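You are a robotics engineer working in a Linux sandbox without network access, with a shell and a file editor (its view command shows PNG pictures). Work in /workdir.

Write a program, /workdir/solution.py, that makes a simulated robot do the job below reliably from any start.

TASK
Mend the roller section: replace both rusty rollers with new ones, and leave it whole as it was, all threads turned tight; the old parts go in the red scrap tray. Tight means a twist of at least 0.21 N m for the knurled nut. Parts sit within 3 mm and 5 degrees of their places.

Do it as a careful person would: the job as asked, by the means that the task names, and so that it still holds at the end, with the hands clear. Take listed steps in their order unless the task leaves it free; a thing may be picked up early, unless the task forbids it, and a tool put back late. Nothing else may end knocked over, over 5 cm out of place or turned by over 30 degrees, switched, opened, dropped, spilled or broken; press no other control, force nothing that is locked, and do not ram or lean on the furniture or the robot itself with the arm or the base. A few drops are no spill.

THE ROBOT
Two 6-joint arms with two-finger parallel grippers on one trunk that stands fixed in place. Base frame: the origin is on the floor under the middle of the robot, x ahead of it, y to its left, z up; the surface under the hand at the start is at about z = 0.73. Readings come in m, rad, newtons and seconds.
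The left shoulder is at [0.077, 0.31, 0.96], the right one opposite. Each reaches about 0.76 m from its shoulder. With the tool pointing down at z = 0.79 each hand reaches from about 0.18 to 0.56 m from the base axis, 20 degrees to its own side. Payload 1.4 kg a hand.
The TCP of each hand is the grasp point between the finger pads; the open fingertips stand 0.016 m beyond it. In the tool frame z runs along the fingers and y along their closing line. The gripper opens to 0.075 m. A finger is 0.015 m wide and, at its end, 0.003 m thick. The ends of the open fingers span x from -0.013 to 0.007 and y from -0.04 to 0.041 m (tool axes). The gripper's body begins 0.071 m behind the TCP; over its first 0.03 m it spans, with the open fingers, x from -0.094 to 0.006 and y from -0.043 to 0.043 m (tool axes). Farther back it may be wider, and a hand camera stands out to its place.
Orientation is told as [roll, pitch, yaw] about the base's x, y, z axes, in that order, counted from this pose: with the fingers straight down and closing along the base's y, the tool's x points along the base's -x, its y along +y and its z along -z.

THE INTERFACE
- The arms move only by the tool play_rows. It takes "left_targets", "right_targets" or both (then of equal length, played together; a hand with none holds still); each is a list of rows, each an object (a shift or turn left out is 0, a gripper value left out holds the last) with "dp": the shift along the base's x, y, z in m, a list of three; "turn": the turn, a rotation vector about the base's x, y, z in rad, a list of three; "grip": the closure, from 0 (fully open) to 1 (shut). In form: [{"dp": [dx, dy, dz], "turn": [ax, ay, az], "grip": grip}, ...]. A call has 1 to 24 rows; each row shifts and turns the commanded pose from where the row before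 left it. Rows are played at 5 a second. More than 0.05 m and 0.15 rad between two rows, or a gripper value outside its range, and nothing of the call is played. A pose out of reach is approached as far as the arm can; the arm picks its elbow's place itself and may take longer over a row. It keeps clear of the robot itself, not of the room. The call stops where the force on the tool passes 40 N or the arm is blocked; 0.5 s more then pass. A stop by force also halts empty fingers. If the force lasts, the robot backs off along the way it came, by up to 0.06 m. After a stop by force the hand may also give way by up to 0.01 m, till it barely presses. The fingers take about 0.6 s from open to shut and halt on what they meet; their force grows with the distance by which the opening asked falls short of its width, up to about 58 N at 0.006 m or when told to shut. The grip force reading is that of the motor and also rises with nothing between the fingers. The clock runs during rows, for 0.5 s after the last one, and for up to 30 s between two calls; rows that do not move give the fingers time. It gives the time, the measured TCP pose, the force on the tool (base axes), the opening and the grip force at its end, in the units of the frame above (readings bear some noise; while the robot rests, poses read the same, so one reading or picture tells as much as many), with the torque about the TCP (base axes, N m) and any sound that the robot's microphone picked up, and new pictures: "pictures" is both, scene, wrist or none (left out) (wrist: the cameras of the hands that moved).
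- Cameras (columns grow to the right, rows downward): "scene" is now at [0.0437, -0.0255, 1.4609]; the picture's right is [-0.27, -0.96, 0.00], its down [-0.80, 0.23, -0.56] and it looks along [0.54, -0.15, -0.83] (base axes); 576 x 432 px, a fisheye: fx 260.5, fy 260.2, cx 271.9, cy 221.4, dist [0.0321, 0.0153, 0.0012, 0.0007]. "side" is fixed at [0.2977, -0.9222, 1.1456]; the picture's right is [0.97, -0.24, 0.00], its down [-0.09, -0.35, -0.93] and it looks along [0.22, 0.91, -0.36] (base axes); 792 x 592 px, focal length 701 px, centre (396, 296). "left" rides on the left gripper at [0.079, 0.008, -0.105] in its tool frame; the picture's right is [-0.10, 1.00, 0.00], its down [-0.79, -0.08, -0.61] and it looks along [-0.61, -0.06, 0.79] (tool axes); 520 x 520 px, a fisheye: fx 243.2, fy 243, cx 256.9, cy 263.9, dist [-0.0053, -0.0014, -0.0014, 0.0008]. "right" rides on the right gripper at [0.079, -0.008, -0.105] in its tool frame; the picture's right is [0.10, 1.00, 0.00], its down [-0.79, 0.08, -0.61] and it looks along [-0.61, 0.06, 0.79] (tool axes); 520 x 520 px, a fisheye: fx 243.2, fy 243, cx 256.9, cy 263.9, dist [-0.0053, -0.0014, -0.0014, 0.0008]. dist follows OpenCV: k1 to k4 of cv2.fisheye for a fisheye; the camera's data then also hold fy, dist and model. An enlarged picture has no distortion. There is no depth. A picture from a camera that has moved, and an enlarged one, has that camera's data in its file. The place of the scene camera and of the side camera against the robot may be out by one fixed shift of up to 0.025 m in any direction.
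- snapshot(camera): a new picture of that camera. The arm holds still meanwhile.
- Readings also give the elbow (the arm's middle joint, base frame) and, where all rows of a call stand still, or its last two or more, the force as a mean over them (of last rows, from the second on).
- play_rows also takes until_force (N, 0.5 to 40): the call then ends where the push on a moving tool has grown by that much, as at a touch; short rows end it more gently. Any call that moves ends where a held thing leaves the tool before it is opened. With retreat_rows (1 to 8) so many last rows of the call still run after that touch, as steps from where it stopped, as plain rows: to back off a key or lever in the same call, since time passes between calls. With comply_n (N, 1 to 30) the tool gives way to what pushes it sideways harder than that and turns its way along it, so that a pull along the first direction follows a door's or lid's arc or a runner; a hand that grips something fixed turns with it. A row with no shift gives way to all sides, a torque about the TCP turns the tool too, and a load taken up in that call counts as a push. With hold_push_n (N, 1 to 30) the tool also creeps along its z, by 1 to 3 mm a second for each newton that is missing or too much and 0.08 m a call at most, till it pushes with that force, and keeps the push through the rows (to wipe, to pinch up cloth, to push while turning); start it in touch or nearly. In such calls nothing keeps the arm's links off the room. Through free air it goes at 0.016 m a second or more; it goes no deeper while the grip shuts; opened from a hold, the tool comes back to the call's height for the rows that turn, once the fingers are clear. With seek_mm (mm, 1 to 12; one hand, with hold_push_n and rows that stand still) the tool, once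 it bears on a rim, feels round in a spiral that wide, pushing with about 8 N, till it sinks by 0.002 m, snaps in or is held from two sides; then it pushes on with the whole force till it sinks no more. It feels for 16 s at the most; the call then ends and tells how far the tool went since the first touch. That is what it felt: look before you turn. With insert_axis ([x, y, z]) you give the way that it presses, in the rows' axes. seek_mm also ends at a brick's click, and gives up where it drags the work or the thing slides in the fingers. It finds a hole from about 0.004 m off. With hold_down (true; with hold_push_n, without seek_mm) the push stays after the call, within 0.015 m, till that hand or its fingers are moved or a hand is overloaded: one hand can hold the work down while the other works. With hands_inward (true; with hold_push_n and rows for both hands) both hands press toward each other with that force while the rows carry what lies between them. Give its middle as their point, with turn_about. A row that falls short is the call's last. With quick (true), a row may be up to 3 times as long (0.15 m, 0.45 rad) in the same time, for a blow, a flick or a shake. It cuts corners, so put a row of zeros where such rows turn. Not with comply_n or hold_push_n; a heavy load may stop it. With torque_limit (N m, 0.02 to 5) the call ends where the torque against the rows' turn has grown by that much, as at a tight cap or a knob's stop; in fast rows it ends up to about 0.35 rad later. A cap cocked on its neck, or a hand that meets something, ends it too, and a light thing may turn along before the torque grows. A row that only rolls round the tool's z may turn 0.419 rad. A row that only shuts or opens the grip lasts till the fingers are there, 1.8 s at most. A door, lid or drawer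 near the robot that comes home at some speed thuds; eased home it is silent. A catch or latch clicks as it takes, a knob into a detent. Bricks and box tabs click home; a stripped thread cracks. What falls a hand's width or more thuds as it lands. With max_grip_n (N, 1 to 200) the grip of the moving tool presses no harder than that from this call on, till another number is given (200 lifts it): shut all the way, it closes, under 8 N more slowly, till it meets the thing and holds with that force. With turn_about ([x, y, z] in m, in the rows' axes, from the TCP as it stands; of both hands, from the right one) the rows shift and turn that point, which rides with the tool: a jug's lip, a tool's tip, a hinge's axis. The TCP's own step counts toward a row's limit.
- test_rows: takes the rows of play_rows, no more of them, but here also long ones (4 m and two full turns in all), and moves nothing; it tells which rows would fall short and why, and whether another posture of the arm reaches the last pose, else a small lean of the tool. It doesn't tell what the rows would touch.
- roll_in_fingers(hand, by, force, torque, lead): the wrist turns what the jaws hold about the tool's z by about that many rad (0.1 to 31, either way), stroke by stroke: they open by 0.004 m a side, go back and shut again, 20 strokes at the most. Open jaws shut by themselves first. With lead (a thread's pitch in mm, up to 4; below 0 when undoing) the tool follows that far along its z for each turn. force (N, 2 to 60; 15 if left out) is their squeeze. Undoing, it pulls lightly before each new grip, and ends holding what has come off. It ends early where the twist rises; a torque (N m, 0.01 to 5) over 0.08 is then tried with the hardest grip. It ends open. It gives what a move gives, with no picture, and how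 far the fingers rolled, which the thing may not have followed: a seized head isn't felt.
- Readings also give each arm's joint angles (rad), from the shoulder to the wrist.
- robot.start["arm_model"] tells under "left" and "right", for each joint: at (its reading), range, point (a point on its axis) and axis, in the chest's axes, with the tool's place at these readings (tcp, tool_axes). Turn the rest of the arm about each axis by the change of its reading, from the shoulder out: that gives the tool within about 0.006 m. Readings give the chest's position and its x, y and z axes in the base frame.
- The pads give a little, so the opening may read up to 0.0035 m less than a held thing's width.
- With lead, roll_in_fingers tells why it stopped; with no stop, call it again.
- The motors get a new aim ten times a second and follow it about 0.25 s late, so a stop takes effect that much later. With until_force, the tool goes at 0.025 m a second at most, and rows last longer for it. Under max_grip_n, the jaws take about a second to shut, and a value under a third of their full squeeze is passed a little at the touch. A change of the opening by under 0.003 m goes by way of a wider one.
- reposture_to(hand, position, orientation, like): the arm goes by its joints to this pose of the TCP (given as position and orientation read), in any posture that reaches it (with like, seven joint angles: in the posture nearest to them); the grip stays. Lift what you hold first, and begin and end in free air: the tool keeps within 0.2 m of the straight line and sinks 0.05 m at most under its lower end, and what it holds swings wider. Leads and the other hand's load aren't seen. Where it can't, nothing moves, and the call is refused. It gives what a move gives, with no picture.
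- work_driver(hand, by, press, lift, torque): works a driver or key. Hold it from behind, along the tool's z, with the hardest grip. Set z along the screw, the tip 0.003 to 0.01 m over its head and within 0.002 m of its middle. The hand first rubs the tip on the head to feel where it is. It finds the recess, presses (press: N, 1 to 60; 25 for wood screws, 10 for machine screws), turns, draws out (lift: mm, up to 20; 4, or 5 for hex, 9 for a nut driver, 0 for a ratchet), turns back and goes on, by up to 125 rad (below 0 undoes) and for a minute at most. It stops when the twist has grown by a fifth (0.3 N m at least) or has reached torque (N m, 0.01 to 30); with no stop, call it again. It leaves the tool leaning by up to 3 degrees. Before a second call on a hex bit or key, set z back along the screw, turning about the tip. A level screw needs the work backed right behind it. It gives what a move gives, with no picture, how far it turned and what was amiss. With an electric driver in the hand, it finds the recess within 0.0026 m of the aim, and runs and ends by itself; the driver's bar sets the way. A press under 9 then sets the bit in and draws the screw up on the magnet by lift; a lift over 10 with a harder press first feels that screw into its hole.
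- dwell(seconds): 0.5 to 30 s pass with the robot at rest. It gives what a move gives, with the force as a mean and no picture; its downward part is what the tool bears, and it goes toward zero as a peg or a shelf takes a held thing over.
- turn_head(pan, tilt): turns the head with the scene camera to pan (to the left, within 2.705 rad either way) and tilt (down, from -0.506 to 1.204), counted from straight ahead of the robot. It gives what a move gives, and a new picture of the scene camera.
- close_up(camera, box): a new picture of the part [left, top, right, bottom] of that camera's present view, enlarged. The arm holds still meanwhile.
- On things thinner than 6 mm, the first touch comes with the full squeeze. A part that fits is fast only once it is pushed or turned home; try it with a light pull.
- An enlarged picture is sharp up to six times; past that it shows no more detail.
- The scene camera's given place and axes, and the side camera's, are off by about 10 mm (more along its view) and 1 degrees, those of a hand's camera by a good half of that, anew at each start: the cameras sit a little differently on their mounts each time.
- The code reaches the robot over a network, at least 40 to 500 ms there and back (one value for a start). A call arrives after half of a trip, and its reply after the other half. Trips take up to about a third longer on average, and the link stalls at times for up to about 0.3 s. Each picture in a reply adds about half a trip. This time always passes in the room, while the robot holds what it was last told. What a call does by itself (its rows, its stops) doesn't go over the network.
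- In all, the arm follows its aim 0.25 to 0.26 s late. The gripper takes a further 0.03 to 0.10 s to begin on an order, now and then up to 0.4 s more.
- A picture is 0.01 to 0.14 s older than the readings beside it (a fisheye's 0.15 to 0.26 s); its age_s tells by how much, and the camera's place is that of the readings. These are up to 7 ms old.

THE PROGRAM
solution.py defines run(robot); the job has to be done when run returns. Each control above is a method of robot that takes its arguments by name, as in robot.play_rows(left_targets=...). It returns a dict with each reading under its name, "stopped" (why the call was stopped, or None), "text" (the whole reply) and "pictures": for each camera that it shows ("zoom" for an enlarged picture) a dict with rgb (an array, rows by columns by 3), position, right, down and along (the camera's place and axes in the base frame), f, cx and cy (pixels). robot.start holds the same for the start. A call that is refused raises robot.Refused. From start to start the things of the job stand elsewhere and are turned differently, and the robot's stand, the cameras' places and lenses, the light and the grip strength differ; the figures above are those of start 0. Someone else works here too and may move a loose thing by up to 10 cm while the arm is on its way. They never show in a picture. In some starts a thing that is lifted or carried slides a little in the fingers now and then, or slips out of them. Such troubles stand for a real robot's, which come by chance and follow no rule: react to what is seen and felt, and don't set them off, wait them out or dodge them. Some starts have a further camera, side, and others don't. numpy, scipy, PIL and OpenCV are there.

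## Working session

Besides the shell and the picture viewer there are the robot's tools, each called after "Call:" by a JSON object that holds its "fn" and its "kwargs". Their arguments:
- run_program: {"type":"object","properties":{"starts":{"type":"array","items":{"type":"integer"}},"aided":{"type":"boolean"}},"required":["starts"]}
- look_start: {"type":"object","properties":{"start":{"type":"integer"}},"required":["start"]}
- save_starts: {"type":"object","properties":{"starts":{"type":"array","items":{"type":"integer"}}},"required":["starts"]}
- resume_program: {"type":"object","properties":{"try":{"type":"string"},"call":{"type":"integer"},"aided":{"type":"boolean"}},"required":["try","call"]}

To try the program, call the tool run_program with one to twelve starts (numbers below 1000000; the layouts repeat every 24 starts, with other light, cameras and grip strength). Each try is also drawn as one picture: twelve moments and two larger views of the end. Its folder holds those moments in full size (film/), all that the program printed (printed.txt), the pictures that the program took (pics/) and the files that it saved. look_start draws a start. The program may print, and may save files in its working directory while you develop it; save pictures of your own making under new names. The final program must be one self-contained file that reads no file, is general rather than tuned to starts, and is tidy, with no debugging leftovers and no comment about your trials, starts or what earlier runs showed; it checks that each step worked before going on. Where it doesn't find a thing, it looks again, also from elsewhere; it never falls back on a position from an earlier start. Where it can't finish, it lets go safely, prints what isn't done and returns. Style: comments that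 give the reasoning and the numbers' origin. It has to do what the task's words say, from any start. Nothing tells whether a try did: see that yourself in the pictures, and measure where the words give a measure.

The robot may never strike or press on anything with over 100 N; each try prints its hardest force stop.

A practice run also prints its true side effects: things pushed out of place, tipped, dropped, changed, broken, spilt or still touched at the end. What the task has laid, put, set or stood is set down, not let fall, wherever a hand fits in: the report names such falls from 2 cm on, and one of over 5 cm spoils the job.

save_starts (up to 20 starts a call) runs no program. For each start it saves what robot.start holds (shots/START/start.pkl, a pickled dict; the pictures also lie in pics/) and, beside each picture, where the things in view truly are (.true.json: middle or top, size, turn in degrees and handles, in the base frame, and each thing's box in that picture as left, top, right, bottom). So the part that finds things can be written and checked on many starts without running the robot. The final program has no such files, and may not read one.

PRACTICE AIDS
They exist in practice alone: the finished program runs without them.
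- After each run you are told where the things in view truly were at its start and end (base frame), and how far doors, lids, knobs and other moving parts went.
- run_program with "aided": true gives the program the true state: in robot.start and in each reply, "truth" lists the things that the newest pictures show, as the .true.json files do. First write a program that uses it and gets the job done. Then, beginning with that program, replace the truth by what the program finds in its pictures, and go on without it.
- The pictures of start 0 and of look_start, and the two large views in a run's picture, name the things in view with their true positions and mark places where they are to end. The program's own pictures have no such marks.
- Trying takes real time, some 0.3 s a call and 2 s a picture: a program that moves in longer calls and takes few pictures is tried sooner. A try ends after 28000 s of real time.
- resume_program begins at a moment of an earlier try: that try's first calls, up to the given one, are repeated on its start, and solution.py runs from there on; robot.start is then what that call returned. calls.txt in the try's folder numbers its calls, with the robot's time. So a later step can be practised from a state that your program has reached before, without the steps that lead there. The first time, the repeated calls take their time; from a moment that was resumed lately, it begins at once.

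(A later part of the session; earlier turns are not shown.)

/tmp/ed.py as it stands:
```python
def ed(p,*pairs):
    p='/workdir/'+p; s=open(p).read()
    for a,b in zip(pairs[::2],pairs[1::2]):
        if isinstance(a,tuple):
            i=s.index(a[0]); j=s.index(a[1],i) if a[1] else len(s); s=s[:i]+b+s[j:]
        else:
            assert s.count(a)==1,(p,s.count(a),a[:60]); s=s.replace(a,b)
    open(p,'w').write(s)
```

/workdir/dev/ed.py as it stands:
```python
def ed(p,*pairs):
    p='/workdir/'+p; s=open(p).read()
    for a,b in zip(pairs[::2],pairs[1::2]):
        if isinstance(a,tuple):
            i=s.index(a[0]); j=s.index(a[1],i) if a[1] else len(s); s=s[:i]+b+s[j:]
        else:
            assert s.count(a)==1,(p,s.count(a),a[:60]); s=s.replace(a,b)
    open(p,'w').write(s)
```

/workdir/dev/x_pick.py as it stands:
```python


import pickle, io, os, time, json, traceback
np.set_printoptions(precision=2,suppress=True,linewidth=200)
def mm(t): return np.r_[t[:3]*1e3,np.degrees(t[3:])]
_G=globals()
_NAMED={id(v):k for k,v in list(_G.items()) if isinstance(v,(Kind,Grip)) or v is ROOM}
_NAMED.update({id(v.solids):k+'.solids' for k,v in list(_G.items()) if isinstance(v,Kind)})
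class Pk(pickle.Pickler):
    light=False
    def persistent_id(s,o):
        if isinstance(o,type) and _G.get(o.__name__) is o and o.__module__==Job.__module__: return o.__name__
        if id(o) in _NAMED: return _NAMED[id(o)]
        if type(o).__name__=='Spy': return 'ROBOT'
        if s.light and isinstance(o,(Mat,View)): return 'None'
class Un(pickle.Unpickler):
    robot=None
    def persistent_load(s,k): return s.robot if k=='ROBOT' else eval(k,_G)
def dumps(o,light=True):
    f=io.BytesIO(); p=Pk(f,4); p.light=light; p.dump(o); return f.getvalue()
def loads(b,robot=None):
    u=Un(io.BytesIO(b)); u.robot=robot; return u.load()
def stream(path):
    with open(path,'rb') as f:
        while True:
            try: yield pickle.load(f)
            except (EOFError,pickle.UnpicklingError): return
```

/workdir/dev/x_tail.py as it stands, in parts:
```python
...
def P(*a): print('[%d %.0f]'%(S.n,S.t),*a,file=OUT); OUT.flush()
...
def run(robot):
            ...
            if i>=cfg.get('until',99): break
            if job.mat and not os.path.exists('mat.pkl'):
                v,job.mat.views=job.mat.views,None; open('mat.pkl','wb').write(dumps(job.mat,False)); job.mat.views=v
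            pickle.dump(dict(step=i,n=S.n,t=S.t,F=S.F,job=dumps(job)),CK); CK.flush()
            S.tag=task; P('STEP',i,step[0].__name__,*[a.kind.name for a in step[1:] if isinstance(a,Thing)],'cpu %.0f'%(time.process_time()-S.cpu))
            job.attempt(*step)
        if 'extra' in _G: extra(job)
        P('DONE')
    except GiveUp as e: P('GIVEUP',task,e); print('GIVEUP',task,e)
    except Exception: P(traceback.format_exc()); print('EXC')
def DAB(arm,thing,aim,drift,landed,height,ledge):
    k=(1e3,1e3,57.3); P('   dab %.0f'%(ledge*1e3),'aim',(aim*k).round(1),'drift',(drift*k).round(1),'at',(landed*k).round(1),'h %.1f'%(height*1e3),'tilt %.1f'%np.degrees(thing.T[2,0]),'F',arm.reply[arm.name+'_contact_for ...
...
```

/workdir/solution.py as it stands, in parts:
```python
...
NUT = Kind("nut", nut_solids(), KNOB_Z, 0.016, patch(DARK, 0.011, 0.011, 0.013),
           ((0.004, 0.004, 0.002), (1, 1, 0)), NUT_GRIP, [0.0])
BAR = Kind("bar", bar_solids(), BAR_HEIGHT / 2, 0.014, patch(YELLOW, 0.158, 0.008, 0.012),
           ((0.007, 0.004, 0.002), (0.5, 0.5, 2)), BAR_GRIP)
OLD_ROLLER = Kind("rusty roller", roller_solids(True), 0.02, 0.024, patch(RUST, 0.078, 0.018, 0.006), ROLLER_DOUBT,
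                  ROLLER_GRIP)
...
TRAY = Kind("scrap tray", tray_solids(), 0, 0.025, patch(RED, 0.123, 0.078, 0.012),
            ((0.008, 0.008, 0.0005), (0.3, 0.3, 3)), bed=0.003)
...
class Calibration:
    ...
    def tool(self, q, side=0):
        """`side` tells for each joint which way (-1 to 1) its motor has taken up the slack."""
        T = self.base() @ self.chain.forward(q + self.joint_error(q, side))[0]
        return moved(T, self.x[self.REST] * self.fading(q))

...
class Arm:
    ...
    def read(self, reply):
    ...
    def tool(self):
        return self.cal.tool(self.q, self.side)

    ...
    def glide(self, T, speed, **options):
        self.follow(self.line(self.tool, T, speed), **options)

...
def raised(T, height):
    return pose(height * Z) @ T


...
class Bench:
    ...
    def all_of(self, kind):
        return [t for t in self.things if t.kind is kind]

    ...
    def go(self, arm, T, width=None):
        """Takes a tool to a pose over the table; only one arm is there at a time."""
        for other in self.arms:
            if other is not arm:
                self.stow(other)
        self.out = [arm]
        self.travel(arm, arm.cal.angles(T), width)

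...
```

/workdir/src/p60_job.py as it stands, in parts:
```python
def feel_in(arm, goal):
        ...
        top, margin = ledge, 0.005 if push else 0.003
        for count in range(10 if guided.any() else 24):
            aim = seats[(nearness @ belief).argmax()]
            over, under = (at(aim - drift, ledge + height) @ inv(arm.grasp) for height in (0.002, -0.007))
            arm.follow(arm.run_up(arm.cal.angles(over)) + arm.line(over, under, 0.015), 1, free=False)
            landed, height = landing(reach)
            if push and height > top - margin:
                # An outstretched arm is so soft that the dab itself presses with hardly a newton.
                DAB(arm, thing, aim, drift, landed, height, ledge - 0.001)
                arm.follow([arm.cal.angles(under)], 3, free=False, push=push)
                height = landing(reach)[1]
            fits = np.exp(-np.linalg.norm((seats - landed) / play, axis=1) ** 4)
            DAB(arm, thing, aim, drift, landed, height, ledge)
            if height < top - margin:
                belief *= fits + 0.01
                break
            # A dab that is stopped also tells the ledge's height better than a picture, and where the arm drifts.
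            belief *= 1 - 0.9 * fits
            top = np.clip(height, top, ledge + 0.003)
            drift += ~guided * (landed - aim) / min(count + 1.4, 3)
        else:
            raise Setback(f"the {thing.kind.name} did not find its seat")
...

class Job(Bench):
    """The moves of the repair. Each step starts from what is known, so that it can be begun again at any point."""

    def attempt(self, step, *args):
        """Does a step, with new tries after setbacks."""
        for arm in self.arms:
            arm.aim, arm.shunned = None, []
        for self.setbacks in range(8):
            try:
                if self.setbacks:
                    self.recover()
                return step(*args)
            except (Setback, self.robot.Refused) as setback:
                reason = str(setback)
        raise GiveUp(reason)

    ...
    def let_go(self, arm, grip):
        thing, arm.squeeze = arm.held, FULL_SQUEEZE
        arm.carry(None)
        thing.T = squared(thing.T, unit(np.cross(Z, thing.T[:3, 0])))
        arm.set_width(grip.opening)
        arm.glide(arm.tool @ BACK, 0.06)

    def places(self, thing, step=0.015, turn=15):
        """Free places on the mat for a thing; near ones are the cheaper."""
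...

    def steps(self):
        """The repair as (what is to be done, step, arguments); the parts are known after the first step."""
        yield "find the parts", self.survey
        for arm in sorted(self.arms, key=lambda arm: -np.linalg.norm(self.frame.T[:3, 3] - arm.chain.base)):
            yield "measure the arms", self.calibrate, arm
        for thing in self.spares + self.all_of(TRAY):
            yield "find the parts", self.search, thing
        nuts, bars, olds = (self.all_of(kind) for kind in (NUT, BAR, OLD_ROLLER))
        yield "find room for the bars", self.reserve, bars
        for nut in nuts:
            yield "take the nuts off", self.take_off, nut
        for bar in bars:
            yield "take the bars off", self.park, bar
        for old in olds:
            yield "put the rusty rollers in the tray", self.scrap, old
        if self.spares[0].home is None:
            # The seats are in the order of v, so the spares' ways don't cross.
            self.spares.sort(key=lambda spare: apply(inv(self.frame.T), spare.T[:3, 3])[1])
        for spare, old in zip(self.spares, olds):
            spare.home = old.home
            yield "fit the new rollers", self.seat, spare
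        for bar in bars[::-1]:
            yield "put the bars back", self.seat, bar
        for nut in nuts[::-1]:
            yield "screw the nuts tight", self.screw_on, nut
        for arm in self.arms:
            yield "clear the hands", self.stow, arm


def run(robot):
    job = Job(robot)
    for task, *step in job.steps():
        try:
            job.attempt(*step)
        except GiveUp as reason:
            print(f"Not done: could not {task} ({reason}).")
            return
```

```bash
cd /workdir && cat src/p25_find.py | sed -n 1,210p
```

```text
@functools.lru_cache(6)
def colour_classes(view):
    """For each stuff, how much each pixel looks like it (0 to 1). Colours are taken against the green mat's,
    which cancels the camera's cast and exposure; the bounds are the ranges that the stuffs then cover."""
    log = np.log(view.rgb + 8)
    image = np.dstack([log[..., 0] - log[..., 1], log[..., 2] - log[..., 1], log.mean(-1)])
    # The mat is the greenest of the greenish colours that cover much of the table in front of the robot.
    zone = np.mgrid[0.15:0.8:0.008, -0.7:0.8:0.008, TABLE_Z:1].reshape(3, -1).T
    pixels = view.project(zone)
    seen = view.sample(pixels[None], image)[0][view.shows(pixels) & ((zone - view.T[:3, 3]) @ view.T[:3, 2] > 0)]
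    seen = np.vstack([seen[seen[:, 2] > 4.2], (-0.23, -0.03, 4.9)])
    counts, reds, blues = np.histogram2d(*seen.T[:2], (25, 20), ((-0.54, -0.04), (-0.24, 0.16)))
    counts = cv2.blur(counts, (3, 3))
    peaks = np.argwhere((counts == cv2.dilate(counts, np.ones((5, 5)))) & (counts >= 0.2 * counts.max()))
    i, j = min(peaks, key=sum)
    mat = seen[np.abs(seen[:, :2] - (reds[i] + 0.01, blues[j] + 0.01)).max(1) < 0.05]
    red, blue, light = np.moveaxis(image - np.median(mat, 0).astype(np.float32), -1, 0)

    def within(a, low, high):
        return np.clip(0.5 + np.minimum(a - low, high - a) / 0.05, 0, 1)

    # In strong light the top of a bar is burnt out to white.
    burnt = (view.rgb[..., :2] > np.maximum(0.97 * view.rgb[..., :2].max((0, 1)), 225)).all(-1)
    return {TABLE: within(red, -0.09, 0.09) * within(blue, -0.09, 0.08),
            YELLOW: np.maximum(within(red, 0.14, 0.47) * within(blue, -9, -0.13), np.float32(0.8) * burnt),
            RUST: within(red, 0.46, 0.8) * within(blue, -0.5, -0.06),
            BLUE: within(red, -9, 0.05) * within(blue, 0.22, 9),
            STEEL: within(red, 0.08, 0.42) * within(blue, -0.15, 0.2) * within(light + 4 * (0.1 - blue), -0.25, 9),
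            DARK: within(red, 0.05, 0.36) * within(blue - np.clip(0.3 * light, -0.12, 0), 0.1, 0.45)
            * within(light, -9, -0.08),
            RED: within(red - 2 * np.clip(-blue, -0.1, 0.1), 0.72, 9) * within(blue, -0.3, 0.3)}


class TopView:
    """A square of the level z as the views show it, later views over earlier ones. Each stuff's map runs from -1
    (not that) to 1, and is 0 where the level is out of sight or behind one of the `known` bodies."""

    def __init__(self, views, z, centre, half, known=()):
        self.cell, self.z = max(0.002, half / 160), z
        steps = np.arange(-half, half, self.cell)
        self.points = np.stack(np.broadcast_arrays(centre[0] + steps, centre[1] + steps[:, None], z), -1)
        self.maps = {}
        for view in views:
            pixels = view.project(self.points)
            seen = view.shows(pixels) & ((self.points - view.T[:3, 3]) @ view.T[:3, 2] > 0.01)
            for stuff, image in colour_classes(view).items():
                self.maps[stuff] = np.where(seen, 2 * view.sample(pixels, image) - 1, self.maps.get(stuff, 0))
        eye = views[0].T[:3, 3]
        hidden = cast(eye, unit(self.points.reshape(-1, 3) - eye), known)[2].reshape(self.points.shape[:2]) >= 0
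        hidden = cv2.dilate(hidden.astype(np.uint8), np.ones((3, 3))) > 0
        self.maps = {stuff: np.where(hidden, 0, m).astype(np.float32) for stuff, m in self.maps.items()}

    def matches(self, pattern, turns, count):
        """The best few places for a pattern of (stuff, weight, xs, ys) rectangles, as (score, pose)."""
        size = int(max(np.hypot(np.abs(xs).max(), np.abs(ys).max()) for _, _, xs, ys in pattern) / self.cell) + 2
        gx, gy = np.meshgrid(*[np.arange(-size, size + 1) * self.cell] * 2)
        scores = []
        for yaw in turns:
            x, y = gx * np.cos(yaw) + gy * np.sin(yaw), gy * np.cos(yaw) - gx * np.sin(yaw)
            kernels = {}
            for stuff, weight, xs, ys in pattern:
                inside = (x >= min(xs)) & (x <= max(xs)) & (y >= min(ys)) & (y <= max(ys))
                kernels[stuff] = kernels.get(stuff, 0) + weight * inside / max(inside.sum(), 1)
            scores.append(sum(cv2.filter2D(self.maps[stuff], -1, kernel, borderType=cv2.BORDER_CONSTANT)
                              for stuff, kernel in kernels.items()))
        score, best = np.max(scores, 0), np.argmax(scores, 0)
        found = []
        for _ in range(count):
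            i = np.unravel_index(score.argmax(), score.shape)
            T = pose(self.points[i], rot(Z * turns[best[i]]))
            found.append((score[i], T))
            score[np.all(np.abs(apply(inv(T), self.points)[..., :2]) < (0.6 * size * self.cell, 0.03), -1)] = -9
        return found


def patch(stuff, x, y, gap):
    """A rectangle of one stuff with half sizes x and y, and other stuff around it from `gap` on."""
    return [(stuff, 0.5, (-x, x), (-y, y))] + [
        part for s in (-1, 1) for part in ((stuff, -0.18, (-x, x), (s * (y + gap), s * (y + gap + 0.012))),
                                           (stuff, -0.07, (s * (x + gap), s * (x + gap + 0.02)), (-y, y)))]


HALF_TURN = np.radians(np.arange(0, 180, 4))
FRAME_PATTERN = [(RUST, 0.3, (-0.07, 0.07), (-0.125, 0.125))] + [
    part for u in (-RAIL_U, RAIL_U) for part in ((YELLOW, 0.5, (u - 0.008, u + 0.008), (-0.16, 0.16)),
                                                 (YELLOW, -0.1, (u - 0.01, u + 0.01), (0.165, 0.2)),
                                                 (YELLOW, -0.1, (u - 0.01, u + 0.01), (-0.2, -0.165)))]
LEAFLET_PATTERN = [(TABLE, -0.4, (0, 0.03), (-0.21, 0.21)), (TABLE, 0.3, (-0.025, 0), (-0.21, 0.21)),
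                   (TABLE, 0.15, (0, 0.03), (0.22, 0.26)), (TABLE, 0.15, (0, 0.03), (-0.26, -0.22))]


class Kind:
    """A sort of thing: its solids, its origin's height when it lies on the table, the level and pattern by which
    a top view shows it, how far (m, degrees; in its own axes) it may be from such a match, and how it is held or
    by how much its `bed` raises what lies in it."""

    def __init__(self, name, solids, rest, level, pattern, doubt, grip=None, turns=HALF_TURN, bed=0.0):
        self.name, self.solids, self.rest, self.level = name, solids, rest, level
        self.pattern, self.doubt, self.grip, self.turns, self.bed = pattern, doubt, grip, turns, bed


ON_STUD = (0.0006, 0.0006, 0.003), (0.5, 0.5, 0)
ROLLER_DOUBT = (0.007, 0.004, 0.005), (0, 3, 3)
NEW_ROLLER_PATTERN = patch(STEEL, 0.076, 0.015, 0.009) + [(BLUE, -0.4, (-0.06, 0.06), (-0.015, 0.015))] + [
    (BLUE, 0.2, (s * 0.072, s * 0.098), (-0.018, 0.018)) for s in (-1, 1)]
NUT = Kind("nut", nut_solids(), KNOB_Z, 0.016, patch(DARK, 0.011, 0.011, 0.013),
           ((0.004, 0.004, 0.002), (1, 1, 0)), NUT_GRIP, [0.0])
BAR = Kind("bar", bar_solids(), BAR_HEIGHT / 2, 0.014, patch(YELLOW, 0.158, 0.008, 0.012),
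           ((0.007, 0.004, 0.002), (0.5, 0.5, 2)), BAR_GRIP)
OLD_ROLLER = Kind("rusty roller", roller_solids(True), 0.02, 0.024, patch(RUST, 0.078, 0.018, 0.006), ROLLER_DOUBT,
                  ROLLER_GRIP)
NEW_ROLLER = Kind("new roller", roller_solids(False), 0.02, 0.026, NEW_ROLLER_PATTERN, ROLLER_DOUBT, ROLLER_GRIP)
TRAY = Kind("scrap tray", tray_solids(), 0, 0.025, patch(RED, 0.123, 0.078, 0.012),
            ((0.008, 0.008, 0.0005), (0.3, 0.3, 3)), bed=0.003)
CRADLE = Kind("cradle", cradle_solids(), 0, 0.014, patch(DARK, 0.07, 0.075, 0.008),
              ((0.007, 0.007, 0.002), (0.5, 0.5, 4)), bed=0.008)


class Thing(Body):
    """A loose thing. It is `seated` while it is a part of the section, and `lost` while its place is unknown;
    a part's `home` is its pose in the whole section."""

    def __init__(self, kind, T, seated=False, lost=False):
        super().__init__(kind.solids, T)
        self.kind, self.seated, self.lost, self.home = kind, seated, lost, None


def showing(view, thing, others):
    """Of 400 places within a thing's bounds, the pixels at which the view should show its main stuff."""
    points = apply(thing.T, thing.low + np.random.default_rng(0).random((400, 3)) * (thing.high - thing.low))
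    pixels = view.project(points)
    _, stuff, owner = cast(view.T[:3, 3], unit(points - view.T[:3, 3]), [thing, *others])
    return pixels[(owner == 0) & (stuff == thing.solids[0].stuff) & view.shows(pixels)]


def colour_share(view, thing, others):
    """The share of what the view should show of a thing that has its main colour; 0 if it shows too little."""
    pixels = showing(view, thing, others)
    return view.sample(pixels[None], colour_classes(view)[thing.solids[0].stuff]).mean() if len(pixels) > 25 else 0.0


def refine(view, thing, others, doubt=None):
    """The thing's pose fitted to the view near where it is believed to be, and the share of its edges found
    there, which is 0 if it isn't there. The prior also allows for some error in the camera's place."""
    root = spread(*doubt, thing.T) if doubt else np.hstack([spread(*thing.kind.doubt, thing.T),
                                                            spread((0.003, 0.003, 0.0005), 0)[:, :3]])
    motion, share, _ = fit(view, [thing], others, thing.T[:3, 3], root)
    T = motion @ thing.T
    # Gleam can spoil a thing's colour and a like background its edges, so either may make up for the other.
    colour = 0.5 if doubt else colour_share(view, thing.at(T), others)
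    return T, share if share > 0.35 and share + 0.7 * colour > 0.8 else 0.0


def rest_height(kind, T, beneath):
    """The height of a loose thing at the place T, where it may lie in one of the things `beneath`."""
    beds = [b.kind.bed for b in beneath if np.all(np.abs(apply(inv(b.T), T[:3, 3])[:2]) < b.high[:2] - 0.01)]
    return TABLE_Z + kind.rest + max(beds, default=0) * (kind.grip is not None)


def hunt(views, kind, known, beneath, centre, half, mat):
    """Where the views show a thing of this kind on the mat around a place, apart from the `known` bodies and
    maybe on those `beneath`, and the share of its edges found; None unless a candidate's edges bear it out or
    its colours are beyond doubt."""
    top = TopView(views, TABLE_Z + kind.level, centre, half, known)
    best = 0.92, None, 0.0
    for score, T in top.matches(kind.pattern, kind.turns, 4):
        seeing = [view for view in views if view.shows(view.project(T[:3, 3]), 5)]
        if score < 0.2 or not seeing or not mat.holds(T[:3, 3]):
            continue
        if any(body.solids is kind.solids and np.linalg.norm(body.T[:2, 3] - T[:2, 3]) < 0.02 for body in known):
            continue
        T[2, 3] = rest_height(kind, T, beneath)
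        view = max(seeing, key=lambda v: v.f[0] * v.shows(v.project(apply(T, kind.solids[0].corners))).mean())
        fitted, share = refine(view, Thing(kind, T), known + beneath)
        if share:
            # The distance is the least sure part of a fit, and nothing sinks into what it lies on.
            ray = fitted[:3, 3] - view.T[:3, 3]
            T = pose(ray * max(0, T[2, 3] - fitted[2, 3]) / ray[2]) @ fitted
        if score + share > best[0]:
            best = score + share, T, share
    return best[1:]


class Mat:
    """The green mat that the work lies on: its outline, and how far each place on it is from unknown things."""

    def __init__(self, views, centre, half):
        self.views, self.centre, self.half = views, centre, half
        top = TopView(views, TABLE_Z, centre, half)
        self.cell, self.points = top.cell, top.points
        green = cv2.morphologyEx((top.maps[TABLE] > 0).astype(np.uint8), cv2.MORPH_OPEN, np.ones((3, 3)))
        _, labels, stats, _ = cv2.connectedComponentsWithStats(green)
        main = 1 + np.argmax(stats[1:, cv2.CC_STAT_AREA]) if len(stats) > 1 else 0
        self.hull = ConvexHull(self.points[labels == main][:, :2]).equations
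        self.survey([])

    def holds(self, points):
        return (points[..., :2] @ self.hull[:, :2].T + self.hull[:, 2]).max(-1) < 0

    def survey(self, known):
        """What `known` bodies hide counts as free, since they are kept clear of by their own shapes."""
        seen = TopView(self.views, TABLE_Z, self.centre, self.half, known).maps[TABLE]
        free = cv2.morphologyEx((seen >= 0).astype(np.uint8), cv2.MORPH_CLOSE, np.ones((4, 4))) * self.holds(self.points)
        self.space = cv2.distanceTransform(free.astype(np.uint8), cv2.DIST_L2, 5) * self.cell

    def room(self, points):
        cells = np.round((points[..., :2] - self.points[0, 0, :2]) / self.cell).astype(int).clip(0, len(self.space) - 1)
        return self.space[cells[..., 1], cells[..., 0]]
```

```bash
cd /workdir && for r in 026_start24 026_start46 ; do grep -A1 JIGGLE runs/$r/out.txt | cut -c1-160; done; sed -n 1,40p src/p10_geom.py; cat dev/dw.py | head -60
```

```text
[231 685]  JIGGLE from [89.6  1.5 72.1 89.9  1.6]
[238 697]    [0.0, 0.0] [0.0, -1.0] [8.0, 3.0] [0.0, 2.0] [7.0, 3.0] [2.0, -0.0]
--
[288 828]  JIGGLE from [90.3  0.3 63.8 90.   1. ]
[295 840]    [-0.0, -2.0] [-2.0, 1.0] [6.0, 1.0] [-2.0, -1.0] [6.0, 1.0] [1.0, -2.0]
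import contextlib
import functools

import cv2
import numpy as np
from scipy.spatial import ConvexHull
from scipy.spatial.transform import Rotation

X, Y, Z = np.eye(3)
DOWN = np.diag([-1.0, 1.0, -1.0])


def rot(vector):
    return Rotation.from_rotvec(vector).as_matrix()


def rotvec(matrix):
    return Rotation.from_matrix(matrix).as_rotvec()


def pose(position=(0, 0, 0), axes=None):
    """A rigid placement as a 4 x 4 matrix."""
    T = np.eye(4)
    T[:3, 3] = position
    if axes is not None:
        T[:3, :3] = axes
    return T


def turned(vector):
    return pose(axes=rot(vector))


def inv(T):
    return pose(-T[:3, :3].T @ T[:3, 3], T[:3, :3].T)


def apply(T, points):
    return np.asarray(points) @ T[:3, :3].T + T[:3, 3]

# development helpers (not part of the solution)
import sys, pickle, json, glob, os, time
for _f in ['p10_geom','p20_fit','p15_parts','p17_grip','p25_find','p30_kin','p40_arm','p50_plan','p55_nut','p58_bench','p60_job']:
    _f='/workdir/src/%s.py'%_f
    if os.path.exists(_f): exec(compile(open(_f).read(),_f,'exec'))
np.set_printoptions(precision=2,suppress=True,linewidth=170)
def load(path):
    d=json.load(open(path+'.json')); d['rgb']=cv2.imread(path+'.png')[:,:,::-1]; return d
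def overlay(view,traced,others=(),scale=2,crop=None):
    im=cv2.resize(view.rgb[:,:,::-1].astype(np.uint8),None,fx=scale,fy=scale,interpolation=cv2.INTER_CUBIC)
    o=Outline(view,traced,others,np.zeros(3))
    if len(o):
      f,w,_=match(view,o,2)
      for p,ff,ww in zip(o.pixels,f,w):
        q=(p+0.5)*scale-0.5
        cv2.circle(im,(int(q[0]*16),int(q[1]*16)),14,(0,255,0) if ww>0.25 and abs(ff)<1 else (255,0,255),-1,cv2.LINE_AA,4)
    if crop: im=im[crop[1]*scale:crop[3]*scale,crop[0]*scale:crop[2]*scale]
    return im
def mm(t): return np.r_[t[:3]*1e3,np.degrees(t[3:])]
def grid(ims,n):
    h=max(i.shape[0] for i in ims); w=max(i.shape[1] for i in ims)
    ims=[cv2.copyMakeBorder(i,0,h-i.shape[0],0,w-i.shape[1],0) for i in ims]
    while len(ims)%n: ims.append(np.zeros_like(ims[0]))
    return np.vstack([np.hstack(ims[i:i+n]) for i in range(0,len(ims),n)])
def oldlog(run): return pickle.load(open(f'/workdir/runs/{run}/log.pkl','rb'))
def getview(e,c=None):
    p=dict(e['pics'][c] if c else list(e['pics'].values())[0]); p['rgb']=cv2.imdecode(p['rgb'],1); return View(p)
def gettool(r,h): return pose(r[h+'_position'],Rotation.from_euler('xyz',r[h+'_orientation']).as_matrix()@DOWN)
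def whole(F):
    B=[Body(frame_solids(),F)]
    for u in (-RAIL_U,RAIL_U):
        B+= [Body(bar_solids(),F@pose((u,0,0.059),rot(Z*np.pi/2))),Body(nut_solids(),F@pose((u,0,0.082)))]
    for i,v in enumerate(SLOT_V): B.append(Body(roller_solids(i%2==1),F@pose((0,v,AXLE_Z))))
    return B
def bgr(v): return v.rgb[:,:,::-1].astype(np.uint8).copy()
def truth_of(k):
    tt={}
    for f in glob.glob(f'/workdir/shots/{k%24}/pics/*.true.json'):
        d=json.load(open(f))
        for t in d if isinstance(d,list) else d['things']: tt[t['name'],tuple(t.get('centre',t.get('top',())))]=t
    return list(tt.values())
def true_world(tt):
    g=lambda n:[t for t in tt if t['name']==n]
    b=g('guide bar'); c=np.mean([t['centre'] for t in b],0); F=pose((c[0],c[1],0.73),rot(Z*np.radians(b[0]['yaw']+90)))
    P=lambda t,z=None:pose((*t.get('centre',t.get('top'))[:2],t['centre'][2] if z is None else z),rot(Z*np.radians(t['yaw']+90)))
    w=dict(F=F,spares=[P(t) for t in g('steel roller') if t['centre'][2]<0.77],tray=P(g('red scrap tray')[0],0.73),cradle=P(g('roller cradle')[0],0.73))
    w['leaflet']=P(g('leaflet')[0],0.73)@pose((-0.0965,0,0)) if g('leaflet') else None
    return w
exec(open('/workdir/dev/x_pick.py').read())
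def calls(run): return {c['n']:c for c in stream(f'/workdir/runs/{run}/calls.pkl')}
def states(run): return list(stream(f'/workdir/runs/{run}/states.pkl'))
def look_at(run,n,what=None):
    """job, arm and placed view of picture call n"""
    C=calls(run); st=[s for s in states(run) if (s['n']==n-1 and s['what']=='look' if what is None else s['n']==n and s['what']==what)][0]
    job=loads(st['job']); arm=[a for a in job.arms if a.name==st['arm']][0]; v=getview(C[n])
    if what is None:
        arm.look=lambda: (arm.place(v),v)[1]
        job.look(arm)
    else: arm.place(v)
    return job,arm,v
```

```bash
cd /workdir && cat > /tmp/e.py <<'EOF'
exec(open('/workdir/dev/ed.py').read())
ed('src/p60_job.py',
'''                DAB(arm, thing, aim, drift, landed, height, ledge - 0.001)
''','',
'''            DAB(arm, thing, aim, drift, landed, height, ledge)
''','',
'''            except (Setback, self.robot.Refused) as setback:''','''            except (Setback, self.robot.Refused, np.linalg.LinAlgError) as setback:''',
'''    def steps(self):
        """The repair as (what is to be done, step, arguments); the parts are known after the first step."""
        yield "find the parts", self.survey
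        for arm in sorted(self.arms, key=lambda arm: -np.linalg.norm(self.frame.T[:3, 3] - arm.chain.base)):
            yield "measure the arms", self.calibrate, arm
        for thing in self.spares + self.all_of(TRAY):
            yield "find the parts", self.search, thing
        nuts, bars, olds = (self.all_of(kind) for kind in (NUT, BAR, OLD_ROLLER))
        yield "find room for the bars", self.reserve, bars
        for nut in nuts:
            yield "take the nuts off", self.take_off, nut
        for bar in bars:
            yield "take the bars off", self.park, bar
        for old in olds:
            yield "put the rusty rollers in the tray", self.scrap, old
''','''    def put_down(self, arm):
        """Lowers the hand until its load stands on something, and lets go."""
        while arm.held:
            before = arm.tool
            with contextlib.suppress(Setback):
                arm.glide(raised(before, -0.012), 0.025, free=False)
            if before[2, 3] - arm.tool[2, 3] < 0.004:
                self.let_go(arm, arm.held.kind.grip)

    def abandon(self):
        """Sets down what a hand still holds, on the mat or else right under it, and takes the hands away."""
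        steps = [step for arm in self.arms if arm.held for step in ((self.park, arm.held), (self.put_down, arm))]
        for step in steps + [(self.stow, arm) for arm in self.arms]:
            with contextlib.suppress(GiveUp):
                self.attempt(*step)

    def steps(self):
        """The repair as (stage, step, arguments); the parts are known after the first step."""
        yield FIND, self.survey
        for arm in sorted(self.arms, key=lambda arm: -np.linalg.norm(self.frame.T[:3, 3] - arm.chain.base)):
            yield FIND, self.calibrate, arm
        for thing in self.spares + self.all_of(TRAY):
            yield FIND, self.search, thing
        nuts, bars, olds = (self.all_of(kind) for kind in (NUT, BAR, OLD_ROLLER))
        yield FIND, self.reserve, bars
        for nut in nuts:
            yield UNSCREW, self.take_off, nut
        for bar in bars:
            yield OPEN, self.park, bar
        for old in olds:
            yield SCRAP, self.scrap, old
''',
'yield "fit the new rollers", self.seat','yield FIT, self.seat',
'yield "put the bars back", self.seat','yield CLOSE, self.seat',
'yield "screw the nuts tight", self','yield TIGHTEN, self',
'yield "clear the hands", self','yield CLEAR, self',
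'''    for task, *step in job.steps():
        try:
            job.attempt(*step)
        except GiveUp as reason:
            print(f"Not done: could not {task} ({reason}).")
            return''','''    for stage, *step in job.steps():
        try:
            job.attempt(*step)
        except GiveUp as reason:
            job.abandon()
            print(f"Stopped: {reason}. Not done: {', '.join(STAGES[STAGES.index(stage):])}.")
            return
    print("Both rusty rollers are replaced and in the scrap tray, and both nuts are tight.")''',
'''class Job(Bench):''','''STAGES = FIND, UNSCREW, OPEN, SCRAP, FIT, CLOSE, TIGHTEN, CLEAR = (
    "finding the parts", "taking the nuts off", "taking the bars off", "putting the rusty rollers in the tray",
    "fitting the new rollers", "putting the bars back", "screwing the nuts tight", "clearing the hands")


class Job(Bench):''')
ed('dev/x_tail.py',"except GiveUp as e: P('GIVEUP',task,e); print('GIVEUP',task,e)","except GiveUp as e: P('GIVEUP',task,e); print('GIVEUP',task,e); job.abandon()")
EOF
python3 /tmp/e.py
cat > dev/mk.sh <<'EOF'
#!/bin/bash
# mk.sh 'json cfg' [extra files] : dev build ; mk.sh final : clean build
cd /workdir; parts=$(for p in p10_geom p20_fit p15_parts p17_grip p25_find p30_kin p40_arm p50_plan p55_nut p58_bench p60_job; do echo src/$p.py; done)
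if [ "$1" = final ]; then cat src/p00_head.py $parts > solution.py; else echo "${1:-{\}}" > dev/cfg.json; shift; cat $parts dev/x_pick.py dev/x_tail.py "$@" | sed -e 's/^            if height < top - margin:$/            DAB(arm, thing, aim, drift, landed, height, ledge)\n&/' > solution.py; fi
python3 -c "compile(open('solution.py').read(),'s','exec')"; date
EOF
cat > src/p00_head.py <<'EOF'
"""Mends the roller section: nuts off, guide bars off, the rusty rollers into the scrap tray, new ones in, bars back,
nuts tight.

The arms are soft and their readings are millimetres and degrees off, so the section's fixed frame serves as the
yardstick: each picture from a hand is matched to models of the parts, which corrects both the arm's calibration and
the parts' places. The last millimetre is found by touch. Lengths are in m, angles in rad unless said otherwise.
"""
EOF
dev/mk.sh '{}'; grep -n "DAB" solution.py; cat dev/cfg.json
```

```text
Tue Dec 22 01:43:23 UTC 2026
1733:            DAB(arm, thing, aim, drift, landed, height, ledge)
2269:def DAB(arm,thing,aim,drift,landed,height,ledge):
{}
```

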